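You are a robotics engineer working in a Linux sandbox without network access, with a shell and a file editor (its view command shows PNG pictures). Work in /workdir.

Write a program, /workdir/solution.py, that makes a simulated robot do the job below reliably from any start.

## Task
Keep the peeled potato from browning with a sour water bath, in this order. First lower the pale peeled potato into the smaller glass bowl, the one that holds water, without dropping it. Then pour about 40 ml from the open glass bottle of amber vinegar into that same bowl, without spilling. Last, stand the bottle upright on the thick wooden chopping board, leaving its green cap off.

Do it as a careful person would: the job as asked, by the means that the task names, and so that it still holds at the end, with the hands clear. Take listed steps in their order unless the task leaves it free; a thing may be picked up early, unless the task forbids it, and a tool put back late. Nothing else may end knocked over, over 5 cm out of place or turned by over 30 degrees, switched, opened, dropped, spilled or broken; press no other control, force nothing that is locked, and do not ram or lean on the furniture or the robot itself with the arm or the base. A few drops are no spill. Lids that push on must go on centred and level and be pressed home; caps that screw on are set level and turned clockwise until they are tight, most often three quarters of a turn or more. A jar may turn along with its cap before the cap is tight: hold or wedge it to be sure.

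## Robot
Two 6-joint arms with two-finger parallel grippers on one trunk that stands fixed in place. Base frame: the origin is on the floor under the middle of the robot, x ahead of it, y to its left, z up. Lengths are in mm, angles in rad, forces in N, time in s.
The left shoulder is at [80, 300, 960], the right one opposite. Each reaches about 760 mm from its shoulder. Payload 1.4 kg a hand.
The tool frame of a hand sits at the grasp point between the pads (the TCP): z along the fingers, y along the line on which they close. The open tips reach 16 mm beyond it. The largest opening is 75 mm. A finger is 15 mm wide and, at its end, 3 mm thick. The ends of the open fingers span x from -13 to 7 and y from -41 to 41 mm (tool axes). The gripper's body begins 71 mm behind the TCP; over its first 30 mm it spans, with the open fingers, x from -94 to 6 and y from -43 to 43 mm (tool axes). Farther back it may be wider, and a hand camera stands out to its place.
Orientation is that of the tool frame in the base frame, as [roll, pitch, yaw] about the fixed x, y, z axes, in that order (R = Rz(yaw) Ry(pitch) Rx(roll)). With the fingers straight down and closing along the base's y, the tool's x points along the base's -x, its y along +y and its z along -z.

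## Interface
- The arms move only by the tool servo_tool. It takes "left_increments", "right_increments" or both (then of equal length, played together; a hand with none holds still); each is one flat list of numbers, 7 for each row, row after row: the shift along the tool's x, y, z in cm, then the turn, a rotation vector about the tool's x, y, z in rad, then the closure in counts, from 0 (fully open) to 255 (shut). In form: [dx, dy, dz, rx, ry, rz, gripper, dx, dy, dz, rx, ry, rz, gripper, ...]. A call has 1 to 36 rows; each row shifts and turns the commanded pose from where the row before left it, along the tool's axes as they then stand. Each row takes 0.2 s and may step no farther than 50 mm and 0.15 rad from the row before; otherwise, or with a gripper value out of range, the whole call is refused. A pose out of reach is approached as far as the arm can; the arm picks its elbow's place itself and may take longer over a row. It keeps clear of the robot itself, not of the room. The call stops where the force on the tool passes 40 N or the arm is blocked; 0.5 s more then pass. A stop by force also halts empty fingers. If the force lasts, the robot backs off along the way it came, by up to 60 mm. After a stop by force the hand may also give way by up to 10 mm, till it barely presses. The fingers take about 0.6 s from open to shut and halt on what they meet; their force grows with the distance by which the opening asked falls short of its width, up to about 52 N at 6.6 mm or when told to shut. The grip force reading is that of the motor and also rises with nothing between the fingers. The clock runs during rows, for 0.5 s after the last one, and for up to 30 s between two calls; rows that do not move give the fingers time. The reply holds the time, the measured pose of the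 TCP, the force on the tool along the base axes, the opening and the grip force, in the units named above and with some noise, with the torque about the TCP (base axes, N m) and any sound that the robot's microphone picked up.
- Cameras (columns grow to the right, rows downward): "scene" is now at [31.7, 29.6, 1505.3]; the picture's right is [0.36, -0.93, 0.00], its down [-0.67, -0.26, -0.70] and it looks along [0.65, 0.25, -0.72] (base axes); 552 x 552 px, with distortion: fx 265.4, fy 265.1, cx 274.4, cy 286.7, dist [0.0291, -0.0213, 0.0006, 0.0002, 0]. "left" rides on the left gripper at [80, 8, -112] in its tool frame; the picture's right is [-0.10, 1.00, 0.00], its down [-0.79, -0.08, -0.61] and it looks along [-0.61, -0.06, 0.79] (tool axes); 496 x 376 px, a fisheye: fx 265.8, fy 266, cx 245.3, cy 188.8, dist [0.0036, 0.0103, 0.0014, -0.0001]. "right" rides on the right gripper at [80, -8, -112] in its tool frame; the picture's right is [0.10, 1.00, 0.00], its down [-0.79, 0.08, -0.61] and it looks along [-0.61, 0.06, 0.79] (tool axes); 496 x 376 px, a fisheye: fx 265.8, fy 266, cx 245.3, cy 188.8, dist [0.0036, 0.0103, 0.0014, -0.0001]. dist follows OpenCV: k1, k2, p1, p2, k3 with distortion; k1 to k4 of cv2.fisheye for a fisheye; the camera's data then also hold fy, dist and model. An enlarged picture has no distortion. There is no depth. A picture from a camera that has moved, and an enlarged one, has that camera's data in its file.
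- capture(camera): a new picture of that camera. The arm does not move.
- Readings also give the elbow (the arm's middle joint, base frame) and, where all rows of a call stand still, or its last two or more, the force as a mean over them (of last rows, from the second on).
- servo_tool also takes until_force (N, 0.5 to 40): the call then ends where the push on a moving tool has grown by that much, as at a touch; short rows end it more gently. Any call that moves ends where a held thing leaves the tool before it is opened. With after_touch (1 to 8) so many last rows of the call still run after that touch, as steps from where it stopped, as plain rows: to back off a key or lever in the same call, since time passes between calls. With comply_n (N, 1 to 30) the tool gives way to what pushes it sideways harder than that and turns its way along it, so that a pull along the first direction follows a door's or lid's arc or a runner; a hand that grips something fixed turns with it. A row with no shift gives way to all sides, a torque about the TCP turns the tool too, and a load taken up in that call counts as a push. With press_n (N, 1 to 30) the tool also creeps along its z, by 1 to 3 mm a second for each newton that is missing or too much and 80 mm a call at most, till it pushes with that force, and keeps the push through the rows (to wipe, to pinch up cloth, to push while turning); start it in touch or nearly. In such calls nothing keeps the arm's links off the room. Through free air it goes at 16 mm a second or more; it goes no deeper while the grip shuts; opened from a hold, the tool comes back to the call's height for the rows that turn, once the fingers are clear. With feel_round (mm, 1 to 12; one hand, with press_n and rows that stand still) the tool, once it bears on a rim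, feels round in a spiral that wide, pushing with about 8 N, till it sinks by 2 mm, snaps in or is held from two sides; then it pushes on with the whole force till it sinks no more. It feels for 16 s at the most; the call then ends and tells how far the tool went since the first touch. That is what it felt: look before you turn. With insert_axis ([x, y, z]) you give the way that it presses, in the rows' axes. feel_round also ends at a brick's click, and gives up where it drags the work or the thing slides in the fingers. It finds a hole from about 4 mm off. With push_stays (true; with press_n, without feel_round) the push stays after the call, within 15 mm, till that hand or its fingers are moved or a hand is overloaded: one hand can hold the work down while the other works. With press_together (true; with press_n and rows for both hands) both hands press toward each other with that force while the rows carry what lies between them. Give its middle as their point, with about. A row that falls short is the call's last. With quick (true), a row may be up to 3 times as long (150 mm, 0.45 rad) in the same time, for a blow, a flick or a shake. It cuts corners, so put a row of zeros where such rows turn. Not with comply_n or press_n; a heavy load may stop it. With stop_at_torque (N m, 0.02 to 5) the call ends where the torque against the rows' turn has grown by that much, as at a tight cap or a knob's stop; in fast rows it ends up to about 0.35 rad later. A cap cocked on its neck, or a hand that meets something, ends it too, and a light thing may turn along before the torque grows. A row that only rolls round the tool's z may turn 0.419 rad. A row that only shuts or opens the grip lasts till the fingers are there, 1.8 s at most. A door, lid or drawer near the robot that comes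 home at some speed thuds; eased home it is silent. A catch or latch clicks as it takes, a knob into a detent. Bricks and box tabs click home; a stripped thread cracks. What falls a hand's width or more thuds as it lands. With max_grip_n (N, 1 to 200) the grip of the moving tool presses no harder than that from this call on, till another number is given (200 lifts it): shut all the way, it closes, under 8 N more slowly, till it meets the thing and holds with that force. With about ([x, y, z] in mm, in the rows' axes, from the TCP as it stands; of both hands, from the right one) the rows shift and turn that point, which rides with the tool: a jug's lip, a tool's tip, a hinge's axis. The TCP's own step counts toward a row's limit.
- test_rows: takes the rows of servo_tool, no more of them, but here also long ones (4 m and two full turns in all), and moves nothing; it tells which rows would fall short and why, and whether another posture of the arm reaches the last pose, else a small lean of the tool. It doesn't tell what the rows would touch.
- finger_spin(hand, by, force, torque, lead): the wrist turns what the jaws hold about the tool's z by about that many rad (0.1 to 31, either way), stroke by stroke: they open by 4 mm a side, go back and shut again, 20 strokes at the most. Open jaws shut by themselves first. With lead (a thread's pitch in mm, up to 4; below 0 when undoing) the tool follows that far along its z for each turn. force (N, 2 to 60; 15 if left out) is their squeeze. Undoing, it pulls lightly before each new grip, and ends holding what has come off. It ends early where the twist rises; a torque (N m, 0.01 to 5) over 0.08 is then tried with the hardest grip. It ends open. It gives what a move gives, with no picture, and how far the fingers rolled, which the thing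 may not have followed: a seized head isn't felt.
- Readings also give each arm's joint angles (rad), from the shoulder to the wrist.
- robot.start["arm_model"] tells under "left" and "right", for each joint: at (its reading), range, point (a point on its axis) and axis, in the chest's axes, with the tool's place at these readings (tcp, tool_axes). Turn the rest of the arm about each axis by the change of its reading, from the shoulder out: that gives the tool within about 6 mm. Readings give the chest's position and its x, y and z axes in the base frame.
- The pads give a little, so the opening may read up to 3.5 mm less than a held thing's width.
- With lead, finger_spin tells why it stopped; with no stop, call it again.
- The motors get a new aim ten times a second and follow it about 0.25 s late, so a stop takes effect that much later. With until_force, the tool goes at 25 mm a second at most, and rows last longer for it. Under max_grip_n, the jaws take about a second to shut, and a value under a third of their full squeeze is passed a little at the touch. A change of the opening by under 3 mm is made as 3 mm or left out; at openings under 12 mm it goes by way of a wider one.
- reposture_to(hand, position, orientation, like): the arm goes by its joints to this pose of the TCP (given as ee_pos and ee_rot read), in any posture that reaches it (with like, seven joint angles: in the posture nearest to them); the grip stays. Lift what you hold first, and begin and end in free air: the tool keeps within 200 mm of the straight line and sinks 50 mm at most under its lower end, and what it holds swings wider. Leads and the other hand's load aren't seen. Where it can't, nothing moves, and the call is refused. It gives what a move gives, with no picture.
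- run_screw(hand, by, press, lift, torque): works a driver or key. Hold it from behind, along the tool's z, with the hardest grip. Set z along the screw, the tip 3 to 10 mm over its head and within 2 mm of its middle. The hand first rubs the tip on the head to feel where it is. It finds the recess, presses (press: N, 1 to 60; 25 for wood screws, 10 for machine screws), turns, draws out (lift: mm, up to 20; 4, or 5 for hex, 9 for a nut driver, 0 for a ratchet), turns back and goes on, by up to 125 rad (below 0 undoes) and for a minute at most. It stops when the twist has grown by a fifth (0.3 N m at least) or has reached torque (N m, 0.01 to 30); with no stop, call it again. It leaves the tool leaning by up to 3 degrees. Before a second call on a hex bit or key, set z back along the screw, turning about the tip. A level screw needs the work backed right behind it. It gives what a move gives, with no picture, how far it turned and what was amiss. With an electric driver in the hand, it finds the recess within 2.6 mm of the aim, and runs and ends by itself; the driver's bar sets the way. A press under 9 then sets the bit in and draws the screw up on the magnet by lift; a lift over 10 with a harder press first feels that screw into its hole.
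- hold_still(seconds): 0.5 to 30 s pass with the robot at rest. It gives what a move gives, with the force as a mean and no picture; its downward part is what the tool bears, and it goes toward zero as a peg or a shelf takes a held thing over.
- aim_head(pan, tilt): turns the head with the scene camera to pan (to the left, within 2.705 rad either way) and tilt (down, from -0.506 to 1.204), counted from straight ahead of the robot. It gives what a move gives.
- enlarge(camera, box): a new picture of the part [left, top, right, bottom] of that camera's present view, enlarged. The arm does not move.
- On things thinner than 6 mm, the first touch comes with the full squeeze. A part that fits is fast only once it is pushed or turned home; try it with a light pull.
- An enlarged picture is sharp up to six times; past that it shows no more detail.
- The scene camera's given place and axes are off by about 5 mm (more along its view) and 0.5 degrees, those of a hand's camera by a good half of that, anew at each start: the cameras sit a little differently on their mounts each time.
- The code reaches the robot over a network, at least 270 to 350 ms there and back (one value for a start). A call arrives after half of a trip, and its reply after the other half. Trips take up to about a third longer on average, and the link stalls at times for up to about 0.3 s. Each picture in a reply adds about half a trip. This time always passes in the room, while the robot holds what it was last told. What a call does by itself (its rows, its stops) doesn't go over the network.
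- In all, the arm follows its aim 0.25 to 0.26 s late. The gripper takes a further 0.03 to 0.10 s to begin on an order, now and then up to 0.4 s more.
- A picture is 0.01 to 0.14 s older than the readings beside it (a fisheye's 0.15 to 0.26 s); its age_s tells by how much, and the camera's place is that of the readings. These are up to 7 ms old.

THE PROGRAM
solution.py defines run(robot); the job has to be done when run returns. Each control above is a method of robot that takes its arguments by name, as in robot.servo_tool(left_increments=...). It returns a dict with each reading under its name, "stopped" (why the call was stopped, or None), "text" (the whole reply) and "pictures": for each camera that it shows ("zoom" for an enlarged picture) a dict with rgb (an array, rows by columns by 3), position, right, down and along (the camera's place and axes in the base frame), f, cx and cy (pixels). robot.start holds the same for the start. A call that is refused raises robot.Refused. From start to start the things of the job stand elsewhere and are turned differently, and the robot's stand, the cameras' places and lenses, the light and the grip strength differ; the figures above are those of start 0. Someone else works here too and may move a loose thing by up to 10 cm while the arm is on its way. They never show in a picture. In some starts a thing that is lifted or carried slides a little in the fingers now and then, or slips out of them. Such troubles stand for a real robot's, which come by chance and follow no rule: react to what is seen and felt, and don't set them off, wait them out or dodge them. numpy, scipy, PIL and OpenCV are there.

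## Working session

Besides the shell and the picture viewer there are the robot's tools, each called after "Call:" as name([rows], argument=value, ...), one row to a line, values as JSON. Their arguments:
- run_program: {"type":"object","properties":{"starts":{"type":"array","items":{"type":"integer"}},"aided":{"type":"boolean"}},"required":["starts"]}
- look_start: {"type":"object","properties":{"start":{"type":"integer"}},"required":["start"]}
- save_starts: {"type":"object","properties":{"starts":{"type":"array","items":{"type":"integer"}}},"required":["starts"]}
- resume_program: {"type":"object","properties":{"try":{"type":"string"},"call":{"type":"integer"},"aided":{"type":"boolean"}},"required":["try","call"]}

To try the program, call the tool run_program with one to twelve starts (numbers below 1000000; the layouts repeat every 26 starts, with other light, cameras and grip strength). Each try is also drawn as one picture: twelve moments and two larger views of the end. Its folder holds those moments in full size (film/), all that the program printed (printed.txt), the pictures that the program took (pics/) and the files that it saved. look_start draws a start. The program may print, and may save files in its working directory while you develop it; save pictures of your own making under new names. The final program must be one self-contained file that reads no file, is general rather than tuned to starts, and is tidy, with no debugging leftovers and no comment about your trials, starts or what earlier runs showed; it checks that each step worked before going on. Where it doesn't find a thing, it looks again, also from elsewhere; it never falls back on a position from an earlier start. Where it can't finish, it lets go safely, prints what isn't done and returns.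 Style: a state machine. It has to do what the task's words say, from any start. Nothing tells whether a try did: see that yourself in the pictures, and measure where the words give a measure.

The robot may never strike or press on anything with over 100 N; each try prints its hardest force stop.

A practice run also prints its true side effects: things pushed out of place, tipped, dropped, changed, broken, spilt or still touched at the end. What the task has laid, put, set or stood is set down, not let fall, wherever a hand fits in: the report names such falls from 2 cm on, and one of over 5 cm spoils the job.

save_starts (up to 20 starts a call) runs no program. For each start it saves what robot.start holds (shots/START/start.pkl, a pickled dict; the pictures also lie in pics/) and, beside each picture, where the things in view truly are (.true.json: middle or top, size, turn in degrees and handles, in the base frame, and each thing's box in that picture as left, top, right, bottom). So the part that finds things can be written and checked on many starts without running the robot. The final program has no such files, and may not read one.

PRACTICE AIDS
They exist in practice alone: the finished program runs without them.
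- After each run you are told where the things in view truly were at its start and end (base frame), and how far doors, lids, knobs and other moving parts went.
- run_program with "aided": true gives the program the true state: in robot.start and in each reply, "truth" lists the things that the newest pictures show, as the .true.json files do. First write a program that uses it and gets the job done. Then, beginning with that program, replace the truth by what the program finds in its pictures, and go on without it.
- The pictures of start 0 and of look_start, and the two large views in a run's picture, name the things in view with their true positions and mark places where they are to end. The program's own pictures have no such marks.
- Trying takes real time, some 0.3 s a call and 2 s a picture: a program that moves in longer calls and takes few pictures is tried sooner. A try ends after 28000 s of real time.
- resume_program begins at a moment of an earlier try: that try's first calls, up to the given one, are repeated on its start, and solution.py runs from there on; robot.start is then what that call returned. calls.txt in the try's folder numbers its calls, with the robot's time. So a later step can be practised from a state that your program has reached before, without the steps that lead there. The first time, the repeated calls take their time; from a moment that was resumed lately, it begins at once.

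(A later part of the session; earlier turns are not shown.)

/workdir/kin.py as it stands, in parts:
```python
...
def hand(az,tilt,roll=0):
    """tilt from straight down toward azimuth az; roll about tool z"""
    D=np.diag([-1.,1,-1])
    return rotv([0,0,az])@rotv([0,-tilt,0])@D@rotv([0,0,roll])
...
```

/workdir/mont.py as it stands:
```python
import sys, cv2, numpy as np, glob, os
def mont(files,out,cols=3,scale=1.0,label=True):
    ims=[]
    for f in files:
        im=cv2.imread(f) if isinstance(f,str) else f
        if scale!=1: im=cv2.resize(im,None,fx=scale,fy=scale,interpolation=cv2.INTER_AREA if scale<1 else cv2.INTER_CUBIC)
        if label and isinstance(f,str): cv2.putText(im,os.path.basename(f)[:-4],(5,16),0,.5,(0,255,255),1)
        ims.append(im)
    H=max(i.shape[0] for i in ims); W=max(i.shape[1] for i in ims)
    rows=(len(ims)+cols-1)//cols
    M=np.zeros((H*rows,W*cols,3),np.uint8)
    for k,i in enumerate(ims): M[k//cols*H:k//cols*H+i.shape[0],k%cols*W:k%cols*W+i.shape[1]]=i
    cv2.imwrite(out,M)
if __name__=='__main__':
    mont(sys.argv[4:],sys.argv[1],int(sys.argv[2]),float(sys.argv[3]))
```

```bash
cd /workdir; ls runs; ls runs/*start0; cat runs/*start0/printed.txt; python3 mont.py dbg/a.png 4 0.8 $(for r in runs/00[5-9]* runs/01*; do ls $r/pics/*zoom.png | head -1; done)
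```

```text
003_start4
004_start2
005_start0
005_start1
005_start10
005_start11
005_start12
005_start3
005_start4
005_start5
005_start6
005_start7
005_start8
005_start9
calls.txt
data.pkl
film
film.png
pics
printed.txt
solution.py
[236.9, -463.2, 1034.6] [-3.13, 0.0, 3.136] [1.4, -0.6, 1.6]
[237.3, -463.8, 1034.3] [-3.13, 0.002, 3.136] [1.2, -1.1, 1.7]
[237.5, -463.8, 1033.8] [-3.128, 0.002, 3.138] [3.7, -2.0, 2.9]
[237.0, -463.4, 1031.8] [-3.131, -0.002, 3.138] [2.0, -1.2, 1.5]
[237.1, -463.7, 1030.8] [-3.131, -0.002, 3.138] [1.3, -0.4, 1.0]
[236.3, -463.6, 1028.9] [-3.133, -0.003, 3.136] [-0.4, 0.6, -0.8]
[236.2, -463.7, 1028.9] [-3.133, -0.003, 3.136] [1.1, -0.7, 0.8]
[236.6, -463.8, 1028.4] [-3.131, -0.003, 3.136] [1.7, -1.3, 2.2]
[237.3, -463.6, 1028.3] [-3.131, -0.002, 3.136] [-0.632, 0.023, 0.0, 1.611, 1.503, 1.581, -0.628]
[237.0, -463.7, 1028.2] [-3.131, -0.002, 3.133] [-0.634, 0.023, 0.0, 1.611, 1.504, 1.581, -0.625]
[237.2, -463.2, 1028.2] [-3.131, -0.002, 3.13] [-0.632, 0.023, 0.0, 1.611, 1.504, 1.581, -0.62]
[237.2, -463.2, 1028.1] [-3.131, -0.002, 3.127] [-0.634, 0.023, 0.0, 1.611, 1.504, 1.581, -0.618]
[236.8, -463.4, 1028.4] [-3.131, -0.002, 3.117] [-0.634, 0.023, 0.0, 1.611, 1.504, 1.581, -0.609]
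[236.8, -463.4, 1028.4] [-3.131, -0.002, 3.117] [-0.634, 0.023, 0.0, 1.611, 1.503, 1.581, -0.609]
[236.7, -462.9, 1028.4] [-3.131, -0.004, 3.107] [-0.634, 0.023, 0.0, 1.611, 1.504, 1.581, -0.6]
[236.8, -463.3, 1028.3] [-3.131, -0.002, 3.107] [-0.635, 0.023, 0.0, 1.611, 1.503, 1.581, -0.6]ls: cannot access 'runs/01*/pics/*zoom.png': No such file or directory
```

View /workdir/dbg/a.png

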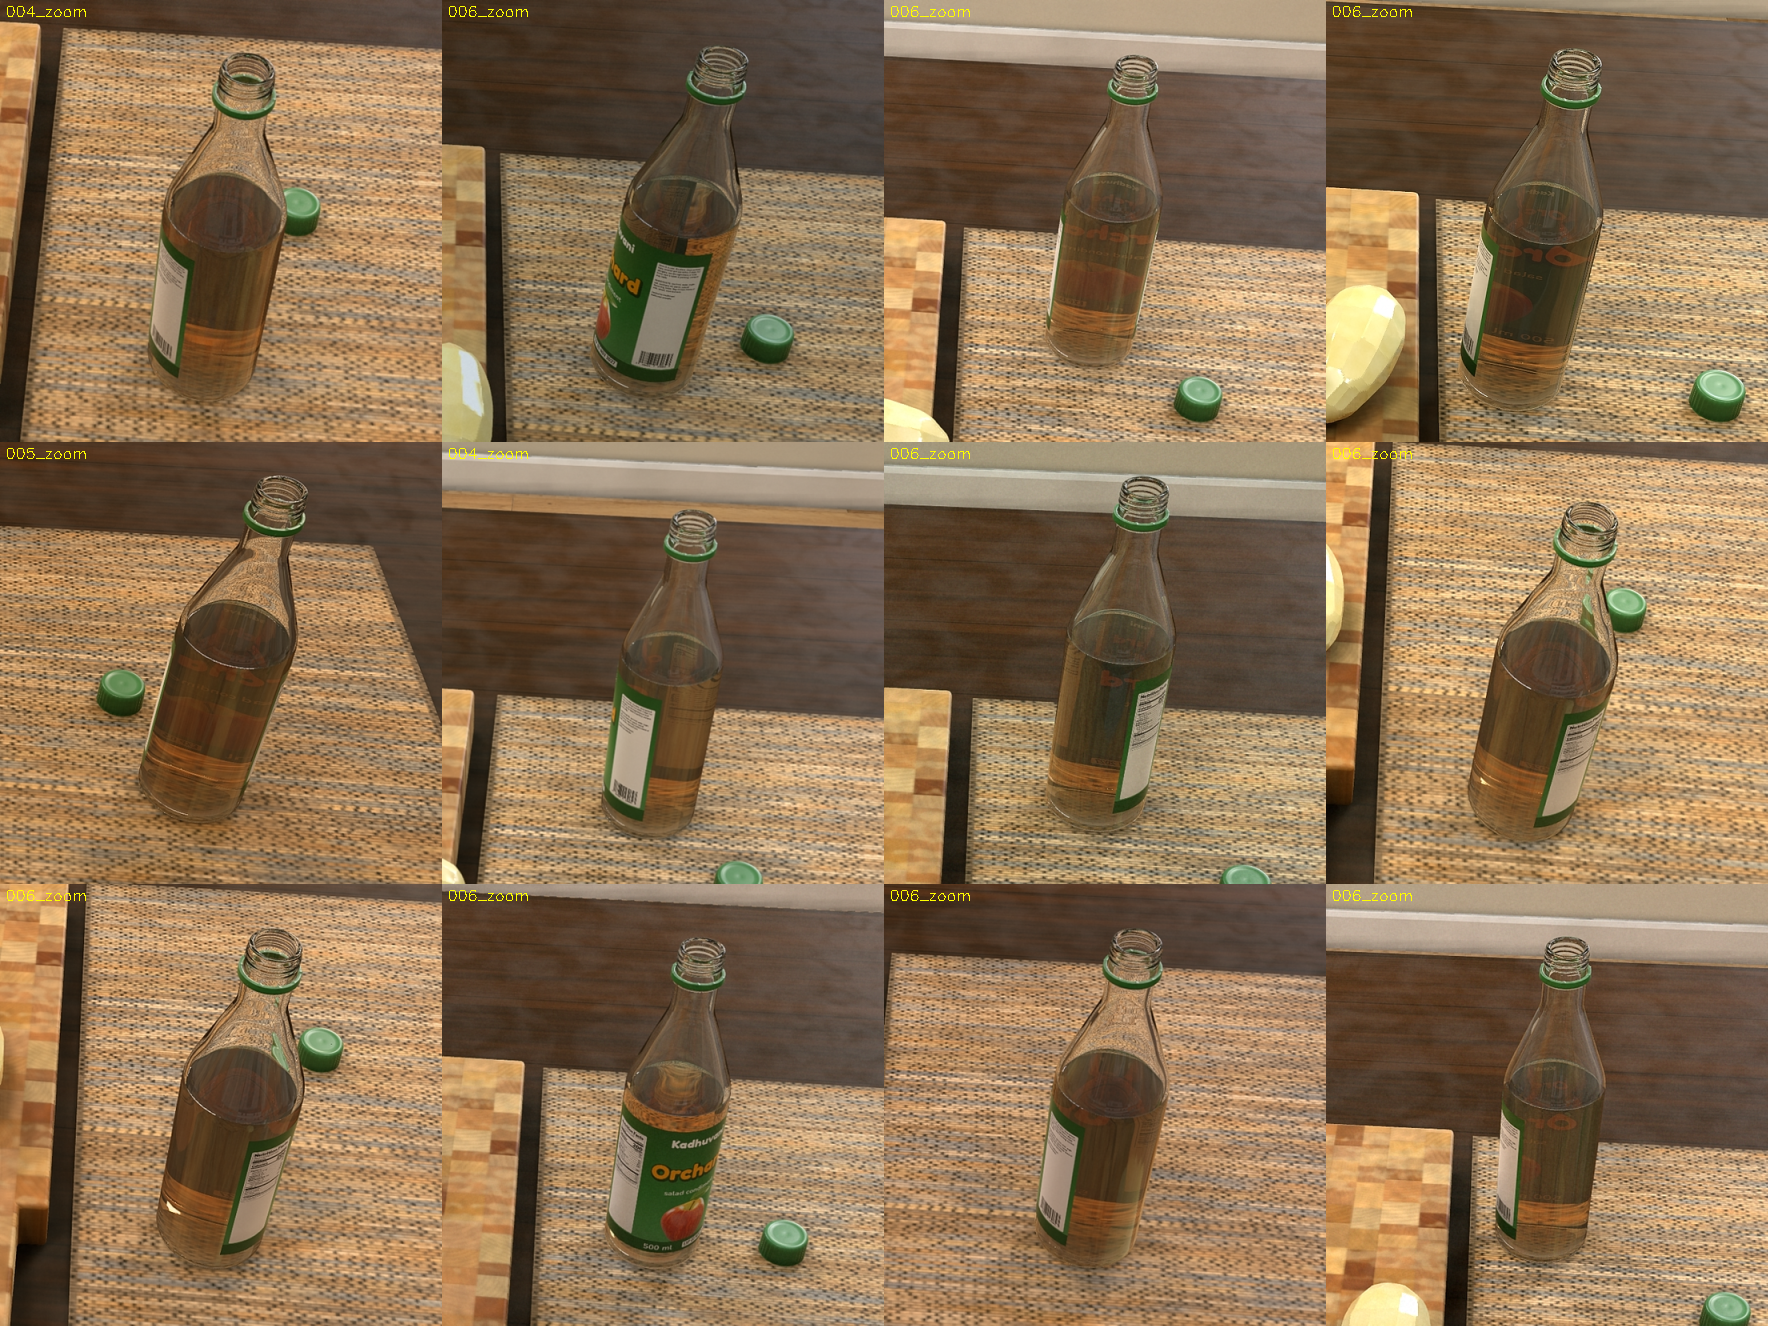

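```bash
mkdir -p /workdir/src; cd /workdir; cat > src/a_base.py <<'E'
import math

import cv2
import numpy as np
from scipy import ndimage
from scipy.optimize import least_squares
from scipy.spatial.transform import Rotation

UP = np.array([0.0, 0.0, 1.0])
FINGERS_DOWN = np.diag([-1.0, 1.0, -1.0])
OPEN, SHUT = 0, 255
rad, deg = np.radians, np.degrees


# ---------------------------------------------------------------- geometry

def norm(v):
    return float(np.linalg.norm(v))


def unit(v):
    v = np.asarray(v, float)
    return v / np.linalg.norm(v, axis=-1, keepdims=True)


def turn(vector):
    return Rotation.from_rotvec(np.asarray(vector, float)).as_matrix()


def turn_vector(R):
    return Rotation.from_matrix(R).as_rotvec()


def heading(azimuth):
    return np.array([math.cos(azimuth), math.sin(azimuth), 0.0])


def hand_axes(azimuth, lean, roll=0.0):
    """Tool axes with the fingers leaning from straight down toward an azimuth."""
    angles = np.stack(np.broadcast_arrays(azimuth, -np.asarray(lean), -np.asarray(roll)), -1)
    return Rotation.from_euler("ZYZ", angles).as_matrix() @ FINGERS_DOWN


def between(a, b, step=25.0, step_turn=0.1):
    """Poses on the straight way from pose a (left out) to pose b."""
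    w = turn_vector(a[1].T @ b[1])
    n = max(1, math.ceil(norm(b[0] - a[0]) / step), math.ceil(norm(w) / step_turn))
    return [(a[0] + (b[0] - a[0]) * k / n, a[1] @ turn(w * k / n)) for k in range(1, n + 1)]


def through(poses, step=25.0, step_turn=0.1):
    """Poses on the straight ways through a list of poses, the first left out."""
    return [p for a, b in zip(poses, poses[1:]) for p in between(a, b, step, step_turn)]


def stacked(poses):
    return np.array([p for p, _ in poses]), np.array([R for _, R in poses])


class View:
    """A picture with its camera's lens and place."""

    def __init__(self, picture):
        self.rgb = picture["rgb"]
        self.height, self.width = self.rgb.shape[:2]
        self.origin = np.array(picture["position"], float)
        axes = np.column_stack([picture["right"], picture["down"], picture["along"]])
        self.axes = Rotation.from_matrix(axes).as_matrix()
        self.focal = np.array([picture["f"], picture.get("fy", picture["f"])], float)
        self.centre = np.array([picture["cx"], picture["cy"]], float)
        self.dist = np.array(picture.get("dist", np.zeros(5)), float)
        self.fisheye = picture.get("model") == "fisheye"

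    def project(self, points):
        c = (np.asarray(points, float) - self.origin) @ self.axes
        k = self.dist
        if self.fisheye:
            r = np.maximum(np.hypot(c[..., 0], c[..., 1]), 1e-9)
            t = np.arctan2(r, c[..., 2])
            t2 = np.minimum(t * t, 2.5)
            xy = c[..., :2] * (t * (1 + t2 * (k[0] + t2 * (k[1] + t2 * (k[2] + t2 * k[3])))) / r)[..., None]
        else:
            depth = np.maximum(c[..., 2], 1e-3)
            x, y = c[..., 0] / depth, c[..., 1] / depth
            r2 = np.minimum(x * x + y * y, 2.5)
            g = 1 + r2 * (k[0] + r2 * (k[1] + r2 * k[4]))
            xy = np.stack([x * g + 2 * k[2] * x * y + k[3] * (r2 + 2 * x * x),
                           y * g + k[2] * (r2 + 2 * y * y) + 2 * k[3] * x * y], -1)
        return xy * self.focal + self.centre

    def rays(self, pixels):
        pixels = np.asarray(pixels, float)
        xy = ((pixels - self.centre) / self.focal).reshape(-1, 1, 2)
        undistort = cv2.fisheye.undistortPoints if self.fisheye else cv2.undistortPoints
        xy = undistort(xy, np.eye(3), self.dist).reshape(pixels.shape)
        return unit(np.concatenate([xy, np.ones(xy.shape[:-1] + (1,))], -1)) @ self.axes.T

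    def on_level(self, pixels, z):
        d = self.rays(pixels)
        return self.origin + d * ((z - self.origin[2]) / d[..., 2])[..., None]

    def shows(self, pixels, margin=0):
        return ((pixels >= margin) & (pixels <= np.array([self.width, self.height]) - 1 - margin)).all(-1)


def sample(image, pixels):
    """The image's values at any array of pixel places."""
    flat = np.asarray(pixels, np.float32).reshape(-1, 2)
    count = len(flat)
    grid = np.resize(flat, (-(-count // 1024), 1024, 2))
    values = cv2.remap(image, grid, None, cv2.INTER_LINEAR, borderMode=cv2.BORDER_REPLICATE)
    return values.reshape((-1,) + image.shape[2:])[:count].reshape(pixels.shape[:-1] + image.shape[2:])


# ---------------------------------------------------------------- arms

class Kinematics:
    """Closed-form joint angles of one arm: a turning base, three parallel joints, a side swing, a roll."""

    def __init__(self, model, chest):
        used = [i for i, axis in enumerate(model["axis"]) if norm(axis) > 0.5]
        self.at = np.array(model["at"])[used]
        self.range = np.array(model["range"])[used]
        axis = unit(np.array(model["axis"])[used])
        point = np.array(model["point"])[used] + chest
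        R = Rotation.from_matrix(np.array(model["tool_axes"]).T).as_matrix()
        wrist = point[5] + axis[5] * ((point[4] - point[5]) @ axis[5])
        self.wrist_in_tool = R.T @ (wrist - np.array(model["tcp"]) - chest)
        normal = axis[1]
        out = np.cross(normal, UP)
        links = np.array([point[2] - point[1], point[3] - point[2], wrist - point[3]])
        self.base = np.append(point[0][:2], point[1][2])
        self.offset = (point[1] - point[0]) @ out
        self.lengths = np.linalg.norm(links, axis=1)
        slopes = np.arctan2(links @ out, links[:, 2]) % (2 * np.pi)
        slopes[0] = math.atan2(links[0] @ out, links[0][2])
        self.signs = np.array([np.sign(axis[0][2]), 1, 1, 1,
                               np.sign(np.cross(axis[4], R[:, 2]) @ normal), np.sign(axis[5] @ R[:, 2])])
        self.zero = self._angles(math.atan2(out[1], out[0]), slopes, normal, R)

    @staticmethod
    def _angles(azimuth, slopes, normal, R):
        swing = np.arcsin(np.clip((R[..., 2] * normal).sum(-1), -1, 1))
        roll = np.arctan2((R[..., 0] * normal).sum(-1), (R[..., 1] * normal).sum(-1))
        return np.stack([azimuth, slopes[0], slopes[1] - slopes[0], slopes[2] - slopes[1], swing, roll], -1)

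    def solve(self, p, R):
        """For tool poses: the room left to the joints' ends (rad), the joints, and points along the arm."""
        upper, fore, last = self.lengths
        wrist = p + R @ self.wrist_in_tool
        azimuth = np.arctan2(wrist[..., 1] - self.base[1], wrist[..., 0] - self.base[0])
        out = np.stack([np.cos(azimuth), np.sin(azimuth), 0 * azimuth], -1)
        normal = np.cross(UP, out)

        def along(slope):
            return out * np.sin(slope)[..., None] + UP * np.cos(slope)[..., None]

        last_slope = np.arctan2((R[..., 2] * out).sum(-1), R[..., 2, 2]) % (2 * np.pi)
        knuckle = wrist - last * along(last_slope)
        shoulder = self.base + self.offset * out
        span = knuckle - shoulder
        reach = np.linalg.norm(span, axis=-1)
        bend = np.arccos(np.clip((reach ** 2 - upper ** 2 - fore ** 2) / (2 * upper * fore), -1, 1))
        upper_slope = (np.arctan2((span * out).sum(-1), span[..., 2])
                       - np.arctan2(fore * np.sin(bend), upper + fore * np.cos(bend)))
        angles = self._angles(azimuth, (upper_slope, upper_slope + bend, last_slope), normal, R)
        joints = self.at + self.signs * (angles - self.zero)
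        room = np.minimum(joints - self.range[:, 0], self.range[:, 1] - joints).min(-1)
        room = np.minimum(room, (upper + fore - reach) / 100.0)
        return room, joints, (shoulder + upper * along(upper_slope), knuckle, wrist)
E
cat > t1.py <<'E'
exec(open('src/a_base.py').read())
import pickle, kin
np.set_printoptions(precision=2,suppress=True,linewidth=200)
d=pickle.load(open('shots/2/start.pkl','rb'))
KK={}
for side in('left','right'):
    K=kin.Kin(d,side); A=Kinematics(d['arm_model'][side],np.array(d['chest position'])); KK[side]=A
    rng=np.random.default_rng(0); err=[]
    for i in range(200):
        q=np.array([rng.uniform(-1,1),rng.uniform(0,1),rng.uniform(.6,2),rng.uniform(-1,1.5),rng.uniform(.4,2.7),rng.uniform(-2,2)])
        p,R=K.fk(q); err.append(np.abs(A.solve(p,R)[1]-q).max())
    print(side,np.percentile(err,[50,90,99]),A.wrist_in_tool,A.lengths,A.offset,A.base)
print(hand_axes(0.3,.5,.2)-kin.hand(.3,.5,.2))
A=KK['right']
print('grasp room by pitch')
for b in [(418,-44),(380,-100),(475,-62),(572,-170),(676,-74),(734,-92),(728,-56),(697,-38),(780,-60)]:
    az=math.atan2(b[1]+300,b[0]-60)
    print(b,[ (ph,[round(float(A.solve(np.array([*b,1021.+dz])-s*heading(az),hand_axes(az,rad(90-ph)))[0]),2) for s,dz in((100,0),(0,0),(0,30))]) for ph in (5,10,15,20,30)])
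print('pour')
for bowl in [(540,268),(590,168),(590,218),(590,268),(640,268)]:
  for ph in (5,10,15,20,30):
    best=[]
    for al in range(40,150,5):
        for rel in range(40,130,10):
            rooms=[]
            for t in (50,65,75,88):
                Rb=turn(np.cross(UP,heading(rad(al)))*rad(t))
                R=Rb@hand_axes(rad(al-rel),rad(90-ph))
                lip=np.array([*bowl,1046+55+(88-t)*1.0])-25*heading(rad(al))
                p=lip-Rb@np.array([0,0,133.])
                rooms.append(A.solve(p,R)[0])
            best.append((round(float(min(rooms)),2),al,rel))
    best.sort(reverse=True)
    print(bowl,ph,best[:3],[b for b in best if b[2]==90][:2])
E
python3 t1.py
```

```text
left [0.   0.   0.06] [ -44.      0.03 -166.22] [263.96 252.27  74.05] 20.041925258702303 [ 60.1 300.1 959.8]
right [0.   0.   0.06] [ -43.99    0.04 -166.25] [264.04 252.23  74.02] 19.99989760078642 [  60.1 -299.9  959.8]
[[ 0. -0.  0.]
 [ 0. -0.  0.]
 [ 0. -0.  0.]]
grasp room by pitch
(418, -44) [(5, [0.27, 0.57, 0.65]), (10, [0.35, 0.64, 0.73]), (15, [0.44, 0.72, 0.82]), (20, [0.53, 0.81, 0.91]), (30, [0.71, 1.01, 1.12])]
(380, -100) [(5, [0.17, 0.36, 0.46]), (10, [0.26, 0.44, 0.54]), (15, [0.34, 0.53, 0.63]), (20, [0.43, 0.62, 0.73]), (30, [0.6, 0.81, 0.92])]
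(475, -62) [(5, [0.37, 0.71, 0.78]), (10, [0.45, 0.78, 0.86]), (15, [0.53, 0.86, 0.95]), (20, [0.62, 0.95, 1.05]), (30, [0.81, 1.16, 1.27])]
(572, -170) [(5, [0.53, 0.83, 0.96]), (10, [0.6, 0.99, 1.06]), (15, [0.68, 1.07, 1.15]), (20, [0.77, 1.16, 1.25]), (30, [0.97, 1.27, 1.09])]
(676, -74) [(5, [0.86, 0.96, 0.86]), (10, [1.04, 0.84, 0.73]), (15, [1.2, 0.69, 0.57]), (20, [1.29, 0.53, 0.4]), (30, [1.03, 0.16, 0.02])]
(734, -92) [(5, [0.94, 0.49, 0.4]), (10, [1.11, 0.37, 0.27]), (15, [1.16, 0.23, 0.12]), (20, [0.99, 0.07, -0.05]), (30, [0.61, -0.29, -0.42])]
(728, -56) [(5, [0.95, 0.44, 0.35]), (10, [1.12, 0.32, 0.22]), (15, [1.1, 0.18, 0.07]), (20, [0.93, 0.02, -0.1]), (30, [0.56, -0.34, -0.47])]
(697, -38) [(5, [0.91, 0.65, 0.56]), (10, [1.08, 0.53, 0.43]), (15, [1.25, 0.39, 0.27]), (20, [1.14, 0.23, 0.11]), (30, [0.75, -0.14, -0.27])]
(780, -60) [(5, [0.94, -0.03, -0.11]), (10, [0.81, -0.14, -0.23]), (15, [0.66, -0.28, -0.38]), (20, [0.5, -0.43, -0.54]), (30, [0.13, -0.78, -0.9])]
pour
(540, 268) 5 [(0.29, 115, 90), (0.28, 110, 90), (0.27, 120, 100)] [(0.29, 115, 90), (0.28, 110, 90)]
(540, 268) 10 [(0.16, 120, 100), (0.15, 125, 100), (0.15, 115, 100)] [(0.15, 115, 90), (0.14, 120, 90)]
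(540, 268) 15 [(0.03, 125, 100), (0.03, 120, 100), (0.02, 130, 100)] [(0.0, 120, 90), (-0.0, 115, 90)]
(540, 268) 20 [(-0.11, 130, 100), (-0.11, 125, 100), (-0.12, 130, 110)] [(-0.16, 125, 90), (-0.16, 120, 90)]
(540, 268) 30 [(-0.39, 140, 110), (-0.39, 135, 110), (-0.4, 145, 110)] [(-0.49, 130, 90), (-0.5, 135, 90)]
(590, 168) 5 [(0.53, 125, 100), (0.53, 105, 90), (0.53, 100, 90)] [(0.53, 105, 90), (0.53, 100, 90)]
(590, 168) 10 [(0.5, 110, 90), (0.49, 120, 100), (0.49, 105, 90)] [(0.5, 110, 90), (0.49, 105, 90)]
(590, 168) 15 [(0.38, 115, 100), (0.38, 110, 100), (0.37, 120, 100)] [(0.35, 110, 90), (0.34, 115, 90)]
(590, 168) 20 [(0.24, 120, 100), (0.24, 115, 100), (0.23, 125, 110)] [(0.19, 115, 90), (0.18, 120, 90)]
(590, 168) 30 [(-0.04, 130, 110), (-0.04, 125, 110), (-0.05, 135, 110)] [(-0.15, 125, 90), (-0.15, 120, 90)]
(590, 218) 5 [(0.31, 110, 90), (0.31, 105, 90), (0.3, 115, 100)] [(0.31, 110, 90), (0.31, 105, 90)]
(590, 218) 10 [(0.18, 115, 100), (0.17, 120, 100), (0.17, 115, 90)] [(0.17, 115, 90), (0.17, 110, 90)]
(590, 218) 15 [(0.05, 120, 100), (0.05, 115, 100), (0.04, 125, 100)] [(0.03, 115, 90), (0.02, 110, 90)]
(590, 218) 20 [(-0.09, 125, 100), (-0.09, 120, 100), (-0.09, 115, 100)] [(-0.13, 120, 90), (-0.13, 115, 90)]
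(590, 218) 30 [(-0.37, 135, 110), (-0.37, 130, 110), (-0.38, 140, 110)] [(-0.47, 125, 90), (-0.47, 120, 90)]
(590, 268) 5 [(-0.03, 110, 90), (-0.04, 115, 90), (-0.04, 105, 90)] [(-0.03, 110, 90), (-0.04, 115, 90)]
(590, 268) 10 [(-0.17, 120, 100), (-0.17, 115, 100), (-0.17, 115, 90)] [(-0.17, 115, 90), (-0.17, 110, 90)]
(590, 268) 15 [(-0.29, 120, 100), (-0.3, 125, 100), (-0.3, 115, 100)] [(-0.32, 120, 90), (-0.32, 115, 90)]
(590, 268) 20 [(-0.43, 125, 100), (-0.43, 120, 100), (-0.44, 130, 100)] [(-0.47, 120, 90), (-0.48, 125, 90)]
(590, 268) 30 [(-0.71, 135, 110), (-0.72, 140, 110), (-0.72, 130, 110)] [(-0.8, 130, 90), (-0.8, 125, 90)]
(640, 268) 5 [(-0.37, 110, 90), (-0.37, 105, 90), (-0.39, 115, 90)] [(-0.37, 110, 90), (-0.37, 105, 90)]
(640, 268) 10 [(-0.5, 110, 90), (-0.51, 115, 100), (-0.51, 115, 90)] [(-0.5, 110, 90), (-0.51, 115, 90)]
(640, 268) 15 [(-0.63, 120, 100), (-0.63, 115, 100), (-0.65, 125, 100)] [(-0.65, 115, 90), (-0.65, 110, 90)]
(640, 268) 20 [(-0.77, 125, 100), (-0.77, 120, 100), (-0.78, 115, 100)] [(-0.8, 115, 90), (-0.81, 120, 90)]
(640, 268) 30 [(-1.05, 135, 110), (-1.05, 130, 110), (-1.06, 140, 110)] [(-1.13, 125, 90), (-1.14, 130, 90)]
```

```bash
cd /workdir; cat > src/b_arm.py <<'E'


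class Arm:
    """One arm: its latest readings, and moves given as poses in the base frame."""

    ROW_TIME, MOST_ROWS = 0.2, 36

    def __init__(self, robot, side):
        self.robot, self.side = robot, side
        self.outward = 1.0 if side == "left" else -1.0
        self.kinematics = Kinematics(robot.start["arm_model"][side], np.array(robot.start["chest position"]))
        self.grip = OPEN
        self.read(robot.start)

    def read(self, reply):
        self.p = np.array(reply[self.side + "_ee_pos"], float)
        self.R = Rotation.from_euler("xyz", reply[self.side + "_ee_rot"]).as_matrix()
        self.opening = reply[self.side + "_gripper_width"]
        self.force = np.array(reply.get(self.side + "_mean force", reply[self.side + "_contact_force"]), float)
        self.time = reply["time_s"]
        self.stopped = reply["stopped"]
        self.reply = reply  # DEV

    @property
    def pose(self):
        return self.p, self.R

    def play(self, poses, **options):
        """One row for each pose, counted from where the hand is read to be. False if it was stopped."""
        rows = []
        for (p0, R0), (p1, R1) in zip([self.pose] + poses, poses):
            rows.append([*(R0.T @ (p1 - p0) / 10.0), *turn_vector(R0.T @ R1), self.grip])
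        for first in range(0, len(rows), self.MOST_ROWS):
            flat = [float(v) for row in rows[first:first + self.MOST_ROWS] for v in row]
            self.read(self.robot.servo_tool(**{self.side + "_increments": flat}, **options))
            log('move', self.side, len(flat) // 7, self.p, 'err', self.p - poses[min(first + self.MOST_ROWS, len(poses)) - 1][0], 'F', self.force, 'w', self.opening, self.stopped, self.time)  # DEV
            if self.stopped:
                log(self.reply['text'])  # DEV
                return False
        return True

    def glide(self, waypoints, speed=160.0, spin=0.55, **options):
        """Through the waypoints at the given pace (mm/s, rad/s), easing in and out."""
        dense = [self.pose] + through([self.pose] + list(waypoints), 4.0, 0.02)
        p, R = stacked(dense)
        turns = Rotation.from_matrix(R[:-1].transpose(0, 2, 1) @ R[1:]).as_rotvec()
        steps = np.maximum(np.linalg.norm(np.diff(p, axis=0), axis=1) / speed, np.linalg.norm(turns, axis=1) / spin)
        clock = np.append(0.0, np.cumsum(steps + 1e-9))
        count = math.ceil(clock[-1] / self.ROW_TIME)
        count += 2 if count > 1 else 0
        pace = np.minimum(np.minimum(np.arange(1, count + 1), np.arange(count, 0, -1)), 3)
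        places = np.interp(np.cumsum(pace) / pace.sum() * clock[-1], clock, np.arange(len(dense)))
        poses = []
        for place in places:
            k = min(int(place), len(dense) - 2)
            poses.append((p[k] + (p[k + 1] - p[k]) * (place - k), R[k] @ turn(turns[k] * (place - k))))
        return self.play(poses, **options)

    def go(self, waypoints, within=2.5, **pace):
        """Glide, then make up for sag and friction until the last pose is read as reached."""
        p, R = waypoints[-1]
        if not self.glide(waypoints, **pace):
            return False
        for _ in range(2):
            if norm(p - self.p) <= within and norm(turn_vector(self.R.T @ R)) <= 0.008 * within:
                break
            if not self.glide([(p, R)], speed=60.0, spin=0.2):
                return False
        return norm(p - self.p) < within + 15.0

    def set_grip(self, closure, rows=5, **options):
        self.grip = closure
        return self.play([self.pose] * rows, **options)
E
cat > src/dev.py <<'E'
import pickle  # DEV
np.set_printoptions(precision=1, suppress=True, linewidth=220)  # DEV
def log(*a):  # DEV
    with open('log.txt', 'a') as f: print(*[round(float(x), 3) if isinstance(x, (float, np.floating)) else x for x in a], file=f)  # DEV
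def keep(name, data):  # DEV
    keep.n = getattr(keep, 'n', 0) + 1  # DEV
    with open('k%03d_%s.pkl' % (keep.n, name), 'wb') as f: pickle.dump(data, f)  # DEV
E
cat > src/x1.py <<'E'

def zoom_at(robot, view, P, half, camera='scene'):
    u, v = view.project(P)
    u = min(max(u, half), view.width - half); v = min(max(v, half), view.height - half)
    return robot.enlarge(camera=camera, box=[int(u-half), int(v-half), int(u+half), int(v+half)])

def run(robot):
    s = robot.start
    T = {t['name']: t for t in s['truth']}
    L, Rr = Arm(robot, 'left'), Arm(robot, 'right')
    if Rr.p[2] < 1000:
        Rr.go([(Rr.p + [-10, 0, 140], FINGERS_DOWN)])
    Rr.go([(np.array([290., -400, 1040]), hand_axes(-.3, .2)), (np.array([270., -480, 1060]), hand_axes(-.6, .3))])
    robot.aim_head(pan=0.1, tilt=0.75)
    r = robot.capture(camera='scene'); sv = View(r['pictures']['scene']); keep('scene', r)
    b = np.array(T['vinegar bottle']['centre']); b[2] = 921 + 100
    keep('bottle', zoom_at(robot, sv, b + [0, 0, 20], 50))
    keep('board', zoom_at(robot, sv, np.array([560, 220, 960.]), 125))
    az = math.atan2(b[1] - 300, b[0] - 60)
    Rg = hand_axes(az, rad(65))
    L.go([(np.array([380., 330, 1100]), hand_axes(0, rad(45)))])
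    for P, R in (([450., 230, 1080], hand_axes(0, rad(45))), ([450., 200, 1100], hand_axes(0, rad(45), rad(90))), ([450., 200, 1100], hand_axes(0, rad(45), rad(-90)))):
        L.go([(np.array(P), hand_axes(0, rad(45))), (np.array(P), R)])
        keep('hand', robot.capture(camera='left'))
        keep('shape', zoom_at(robot, sv, L.p - 80 * L.R[:, 2], 75))
    L.go([(np.array([450., 200, 1100]), hand_axes(0, rad(45))), (b - 150 * heading(az) + [0, 0, 70], Rg)])
    for so in (130, 90, 60):
        L.go([(b - so * heading(az) + [0, 0, 10], Rg)])
        keep('pre', robot.capture(camera='left'))
    keep('shape', zoom_at(robot, sv, L.p - 40 * L.R[:, 2], 75))
E
cat src/a_base.py src/dev.py src/b_arm.py src/x1.py > solution.py
```

```text
(no output)
```

Call:
run_program(starts=[0,12,2], aided=true)

```text
start 0: the program ran to its end; ended at 42 s after 28 calls; force stops 0; side effects: none; picture: runs/006_start0/film.png
truly, at the start (base frame, mm): peeled potato middle [513.0, 108.0, 983.0], turned 173.0 degrees; glass water bowl middle [540.0, 268.0, 1003.0], turned 90.0 degrees; vinegar bottle middle [475.0, -62.0, 1038.0], turned 127.0 degrees; chopping board middle [540.0, 278.0, 940.0], turned 90.0 degrees; saucepan lid middle [442.0, -602.0, 1035.0], turned -70.0 degrees; saucepan middle [470.0, -680.0, 969.0], turned -70.0 degrees; potato middle [552.0, 605.0, 1008.0], turned -175.0 degrees; potato middle [525.0, 657.0, 997.0], turned 33.0 degrees
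truly, at the end (base frame, mm): peeled potato middle [513.0, 108.0, 983.0], turned 173.0 degrees; glass water bowl middle [540.0, 268.0, 1003.0], turned 90.0 degrees; vinegar bottle middle [475.0, -62.0, 1038.0], turned 127.0 degrees; chopping board middle [540.0, 278.0, 940.0], turned 90.0 degrees; saucepan lid middle [442.0, -602.0, 1035.0], turned -70.0 degrees; woven placemat middle [559.0, -153.0, 921.0], its own corners [[799.0, -347.0, 921.0], [799.0, 42.0, 921.0], [319.0, 42.0, 921.0], [319.0, -347.0, 921.0]], 100% lying open; lid middle [600.0, -130.0, 929.0], turned 90.0 degrees; saucepan middle [470.0, -680.0, 969.0], turned -70.0 degrees

start 12: the program ran to its end; ended at 49 s after 33 calls; force stops 0; side effects: none; picture: runs/006_start12/film.png
truly, at the start (base frame, mm): peeled potato middle [551.0, 99.0, 983.0], turned 86.0 degrees; glass water bowl middle [590.0, 268.0, 1003.0], turned 90.0 degrees; vinegar bottle middle [572.0, -170.0, 1038.0], turned 71.0 degrees; chopping board middle [590.0, 278.0, 940.0], turned 90.0 degrees; woven placemat middle [609.0, -152.0, 921.0], its own corners [[849.0, -348.0, 921.0], [849.0, 43.0, 921.0], [369.0, 42.0, 921.0], [376.0, -342.0, 921.0]], 100% lying open; saucepan lid middle [492.0, -602.0, 1035.0], turned -70.0 degrees; saucepan middle [520.0, -680.0, 969.0], turned -70.0 degrees; lid middle [650.0, -130.0, 929.0], turned 90.0 degrees; potato middle [602.0, 605.0, 1008.0], turned -175.0 degrees; potato middle [575.0, 657.0, 997.0], turned 33.0 degrees; potato middle [577.0, 720.0, 976.0], turned 84.0 degrees
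truly, at the end (base frame, mm): glass water bowl middle [590.0, 268.0, 1003.0], turned 90.0 degrees; vinegar bottle middle [572.0, -170.0, 1038.0], turned 71.0 degrees; chopping board middle [590.0, 278.0, 940.0], turned 90.0 degrees; woven placemat middle [609.0, -152.0, 921.0], its own corners [[849.0, -347.0, 921.0], [849.0, 43.0, 921.0], [369.0, 42.0, 921.0], [374.0, -343.0, 921.0]], 100% lying open; lid middle [650.0, -130.0, 929.0], turned 90.0 degrees; saucepan lid middle [492.0, -602.0, 1035.0], turned -70.0 degrees; saucepan middle [520.0, -680.0, 969.0], turned -70.0 degrees

start 2: the program ran to its end; ended at 53 s after 34 calls; force stops 0; side effects: none; picture: runs/006_start2/film.png
truly, at the start (base frame, mm): peeled potato middle [572.0, 62.0, 983.0], turned 0.0 degrees; glass water bowl middle [590.0, 218.0, 1003.0], turned 90.0 degrees; vinegar bottle middle [526.0, -140.0, 1038.0], turned -116.0 degrees; chopping board middle [590.0, 228.0, 940.0], turned 90.0 degrees; woven placemat middle [609.0, -202.0, 921.0], its own corners [[849.0, -398.0, 921.0], [849.0, -7.0, 921.0], [369.0, -8.0, 921.0], [372.0, -396.0, 921.0]], 100% lying open; lid middle [650.0, -180.0, 929.0], turned 90.0 degrees; potato middle [575.0, 607.0, 997.0], turned 33.0 degrees; potato middle [602.0, 555.0, 1008.0], turned -175.0 degrees; potato middle [577.0, 670.0, 976.0], turned 84.0 degrees; saucepan lid middle [492.0, -652.0, 1035.0], turned -70.0 degrees; saucepan middle [520.0, -730.0, 969.0], turned -70.0 degrees; woven placemat middle [609.0, 664.0, 921.0], its own corners [[849.0, 469.0, 921.0], [849.0, 859.0, 921.0], [369.0, 859.0, 921.0], [369.0, 469.0, 921.0]], 100% lying open; large glass bowl middle [642.0, 634.0, 979.0], turned 90.0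 degrees
truly, at the end (base frame, mm): peeled potato middle [572.0, 62.0, 983.0], turned 0.0 degrees; glass water bowl middle [590.0, 218.0, 1003.0], turned 90.0 degrees; vinegar bottle middle [526.0, -140.0, 1038.0], turned -116.0 degrees; chopping board middle [590.0, 228.0, 940.0], turned 90.0 degrees; woven placemat middle [609.0, -203.0, 921.0], its own corners [[849.0, -398.0, 921.0], [849.0, -7.0, 921.0], [369.0, -8.0, 921.0], [371.0, -396.0, 921.0]], 100% lying open; lid middle [650.0, -180.0, 929.0], turned 90.0 degrees; saucepan lid middle [492.0, -652.0, 1035.0], turned -70.0 degrees; saucepan middle [520.0, -730.0, 969.0], turned -70.0 degrees
```

```bash
cd /workdir; cut -c1-150 runs/006_start12/log.txt; ls runs/006_start12/ runs/006_start12/pics | tr '\n' ' '; python3 mont.py dbg/a.png 4 0.9 $(ls runs/006_start12/pics/*.png | tail -10)
```

```text
move right 7 [ 298.7 -302.4 1028.6] err [-0.8  0.5 -1.9] F [-2.5  0.6 -2.2] w 75.0 None 2.2
move right 9 [ 268.2 -480.2 1059.7] err [-1.8 -0.2 -0.3] F [-0.6  3.1 -1.7] w 75.0 None 5.0
move left 10 [ 379.   331.6 1097.9] err [-1.   1.6 -2.1] F [4.2 2.  4.1] w 75.0 None 10.7
move left 1 [ 379.6  329.5 1098.3] err [-0.4 -0.5 -1.7] F [0.9 1.2 2.1] w 75.0 None 11.8
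move left 6 [ 447.7  231.3 1082. ] err [-2.3  1.3  2. ] F [-2.5  2.4 -3. ] w 75.0 None 13.9
move left 1 [ 451.   229.8 1079.9] err [ 1.  -0.2 -0.1] F [-3.5  2.  -3.2] w 75.0 None 15.0
move left 18 [ 455.3  198.3 1099.5] err [ 5.3 -1.7 -0.5] F [ 3.7 -2.   1.8] w 75.0 None 20.4
move left 1 [ 450.7  199.7 1100.9] err [ 0.7 -0.3  0.9] F [ 3.  -1.6  2.5] w 75.0 None 21.4
move left 31 [ 446.7  200.2 1100.3] err [-3.3  0.2  0.3] F [ 3.1 -1.4  1.9] w 75.0 None 29.5
move left 1 [ 447.4  199.8 1099.8] err [-2.6 -0.2 -0.2] F [-3.6  0.3 -3.8] w 75.0 None 30.5
move left 1 [ 450.3  200.9 1099.3] err [ 0.3  0.9 -0.7] F [-3.3 -1.2 -3.6] w 75.0 None 31.6
move left 25 [ 465.1  -62.8 1093.2] err [3.6 5.8 2.2] F [-4.1  4.2 -2.7] w 75.0 None 38.3
move left 1 [ 463.   -68.4 1093.4] err [1.5 0.2 2.4] F [-2.6  2.3 -0.3] w 75.0 None 39.4
move left 1 [ 461.4  -71.2 1092.6] err [-0.1 -2.6  1.6] F [ 2.4 -1.   2.4] w 75.0 None 40.4
move left 5 [ 476.6  -84.3 1036.8] err [ 0.4 -2.2  5.8] F [0.  0.  2.3] w 75.0 None 42.2
move left 1 [ 477.1  -82.1 1030.2] err [ 0.9 -0.  -0.8] F [-1.2  0.   2. ] w 75.0 None 43.2
move left 4 [ 504.9 -108.9 1027.2] err [-0.8  0.2 -3.8] F [-6.8  6.3 -1.6] w 75.0 None 45.4
move left 1 [ 505.7 -109.1 1031.6] err [0.  0.  0.6] F [-4.4  3.9 -1.9] w 75.0 None 46.5
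move left 1 [ 527.4 -129.7 1031.6] err [-0.4 -0.3  0.6] F [-8.   8.1 -3.5] w 75.0 None 48.1
runs/006_start12/: calls.txt film film.png k001_scene.pkl k002_bottle.pkl k003_board.pkl k004_hand.pkl k005_shape.pkl k006_hand.pkl k007_shape.pkl k008_hand.pkl k009_shape.pkl k010_pre.pkl k011_pre.pkl k012_pre.pkl k013_shape.pkl log.txt pics printed.txt solution.py  runs/006_start12/pics: 000_left.json 000_left.png 000_right.json 000_right.png 000_scene.json 000_scene.png 005_scene.json 005_scene.png 006_zoom.json 006_zoom.png 007_zoom.json 007_zoom.png 013_left.json 013_left.png 014_zoom.json 014_zoom.png 018_left.json 018_left.png 019_zoom.json 019_zoom.png 024_left.json 024_left.png 025_zoom.json 025_zoom.png 032_left.json 032_left.png 036_left.json 036_left.png 038_left.json 038_left.png 039_zoom.json 039_zoom.png 
```

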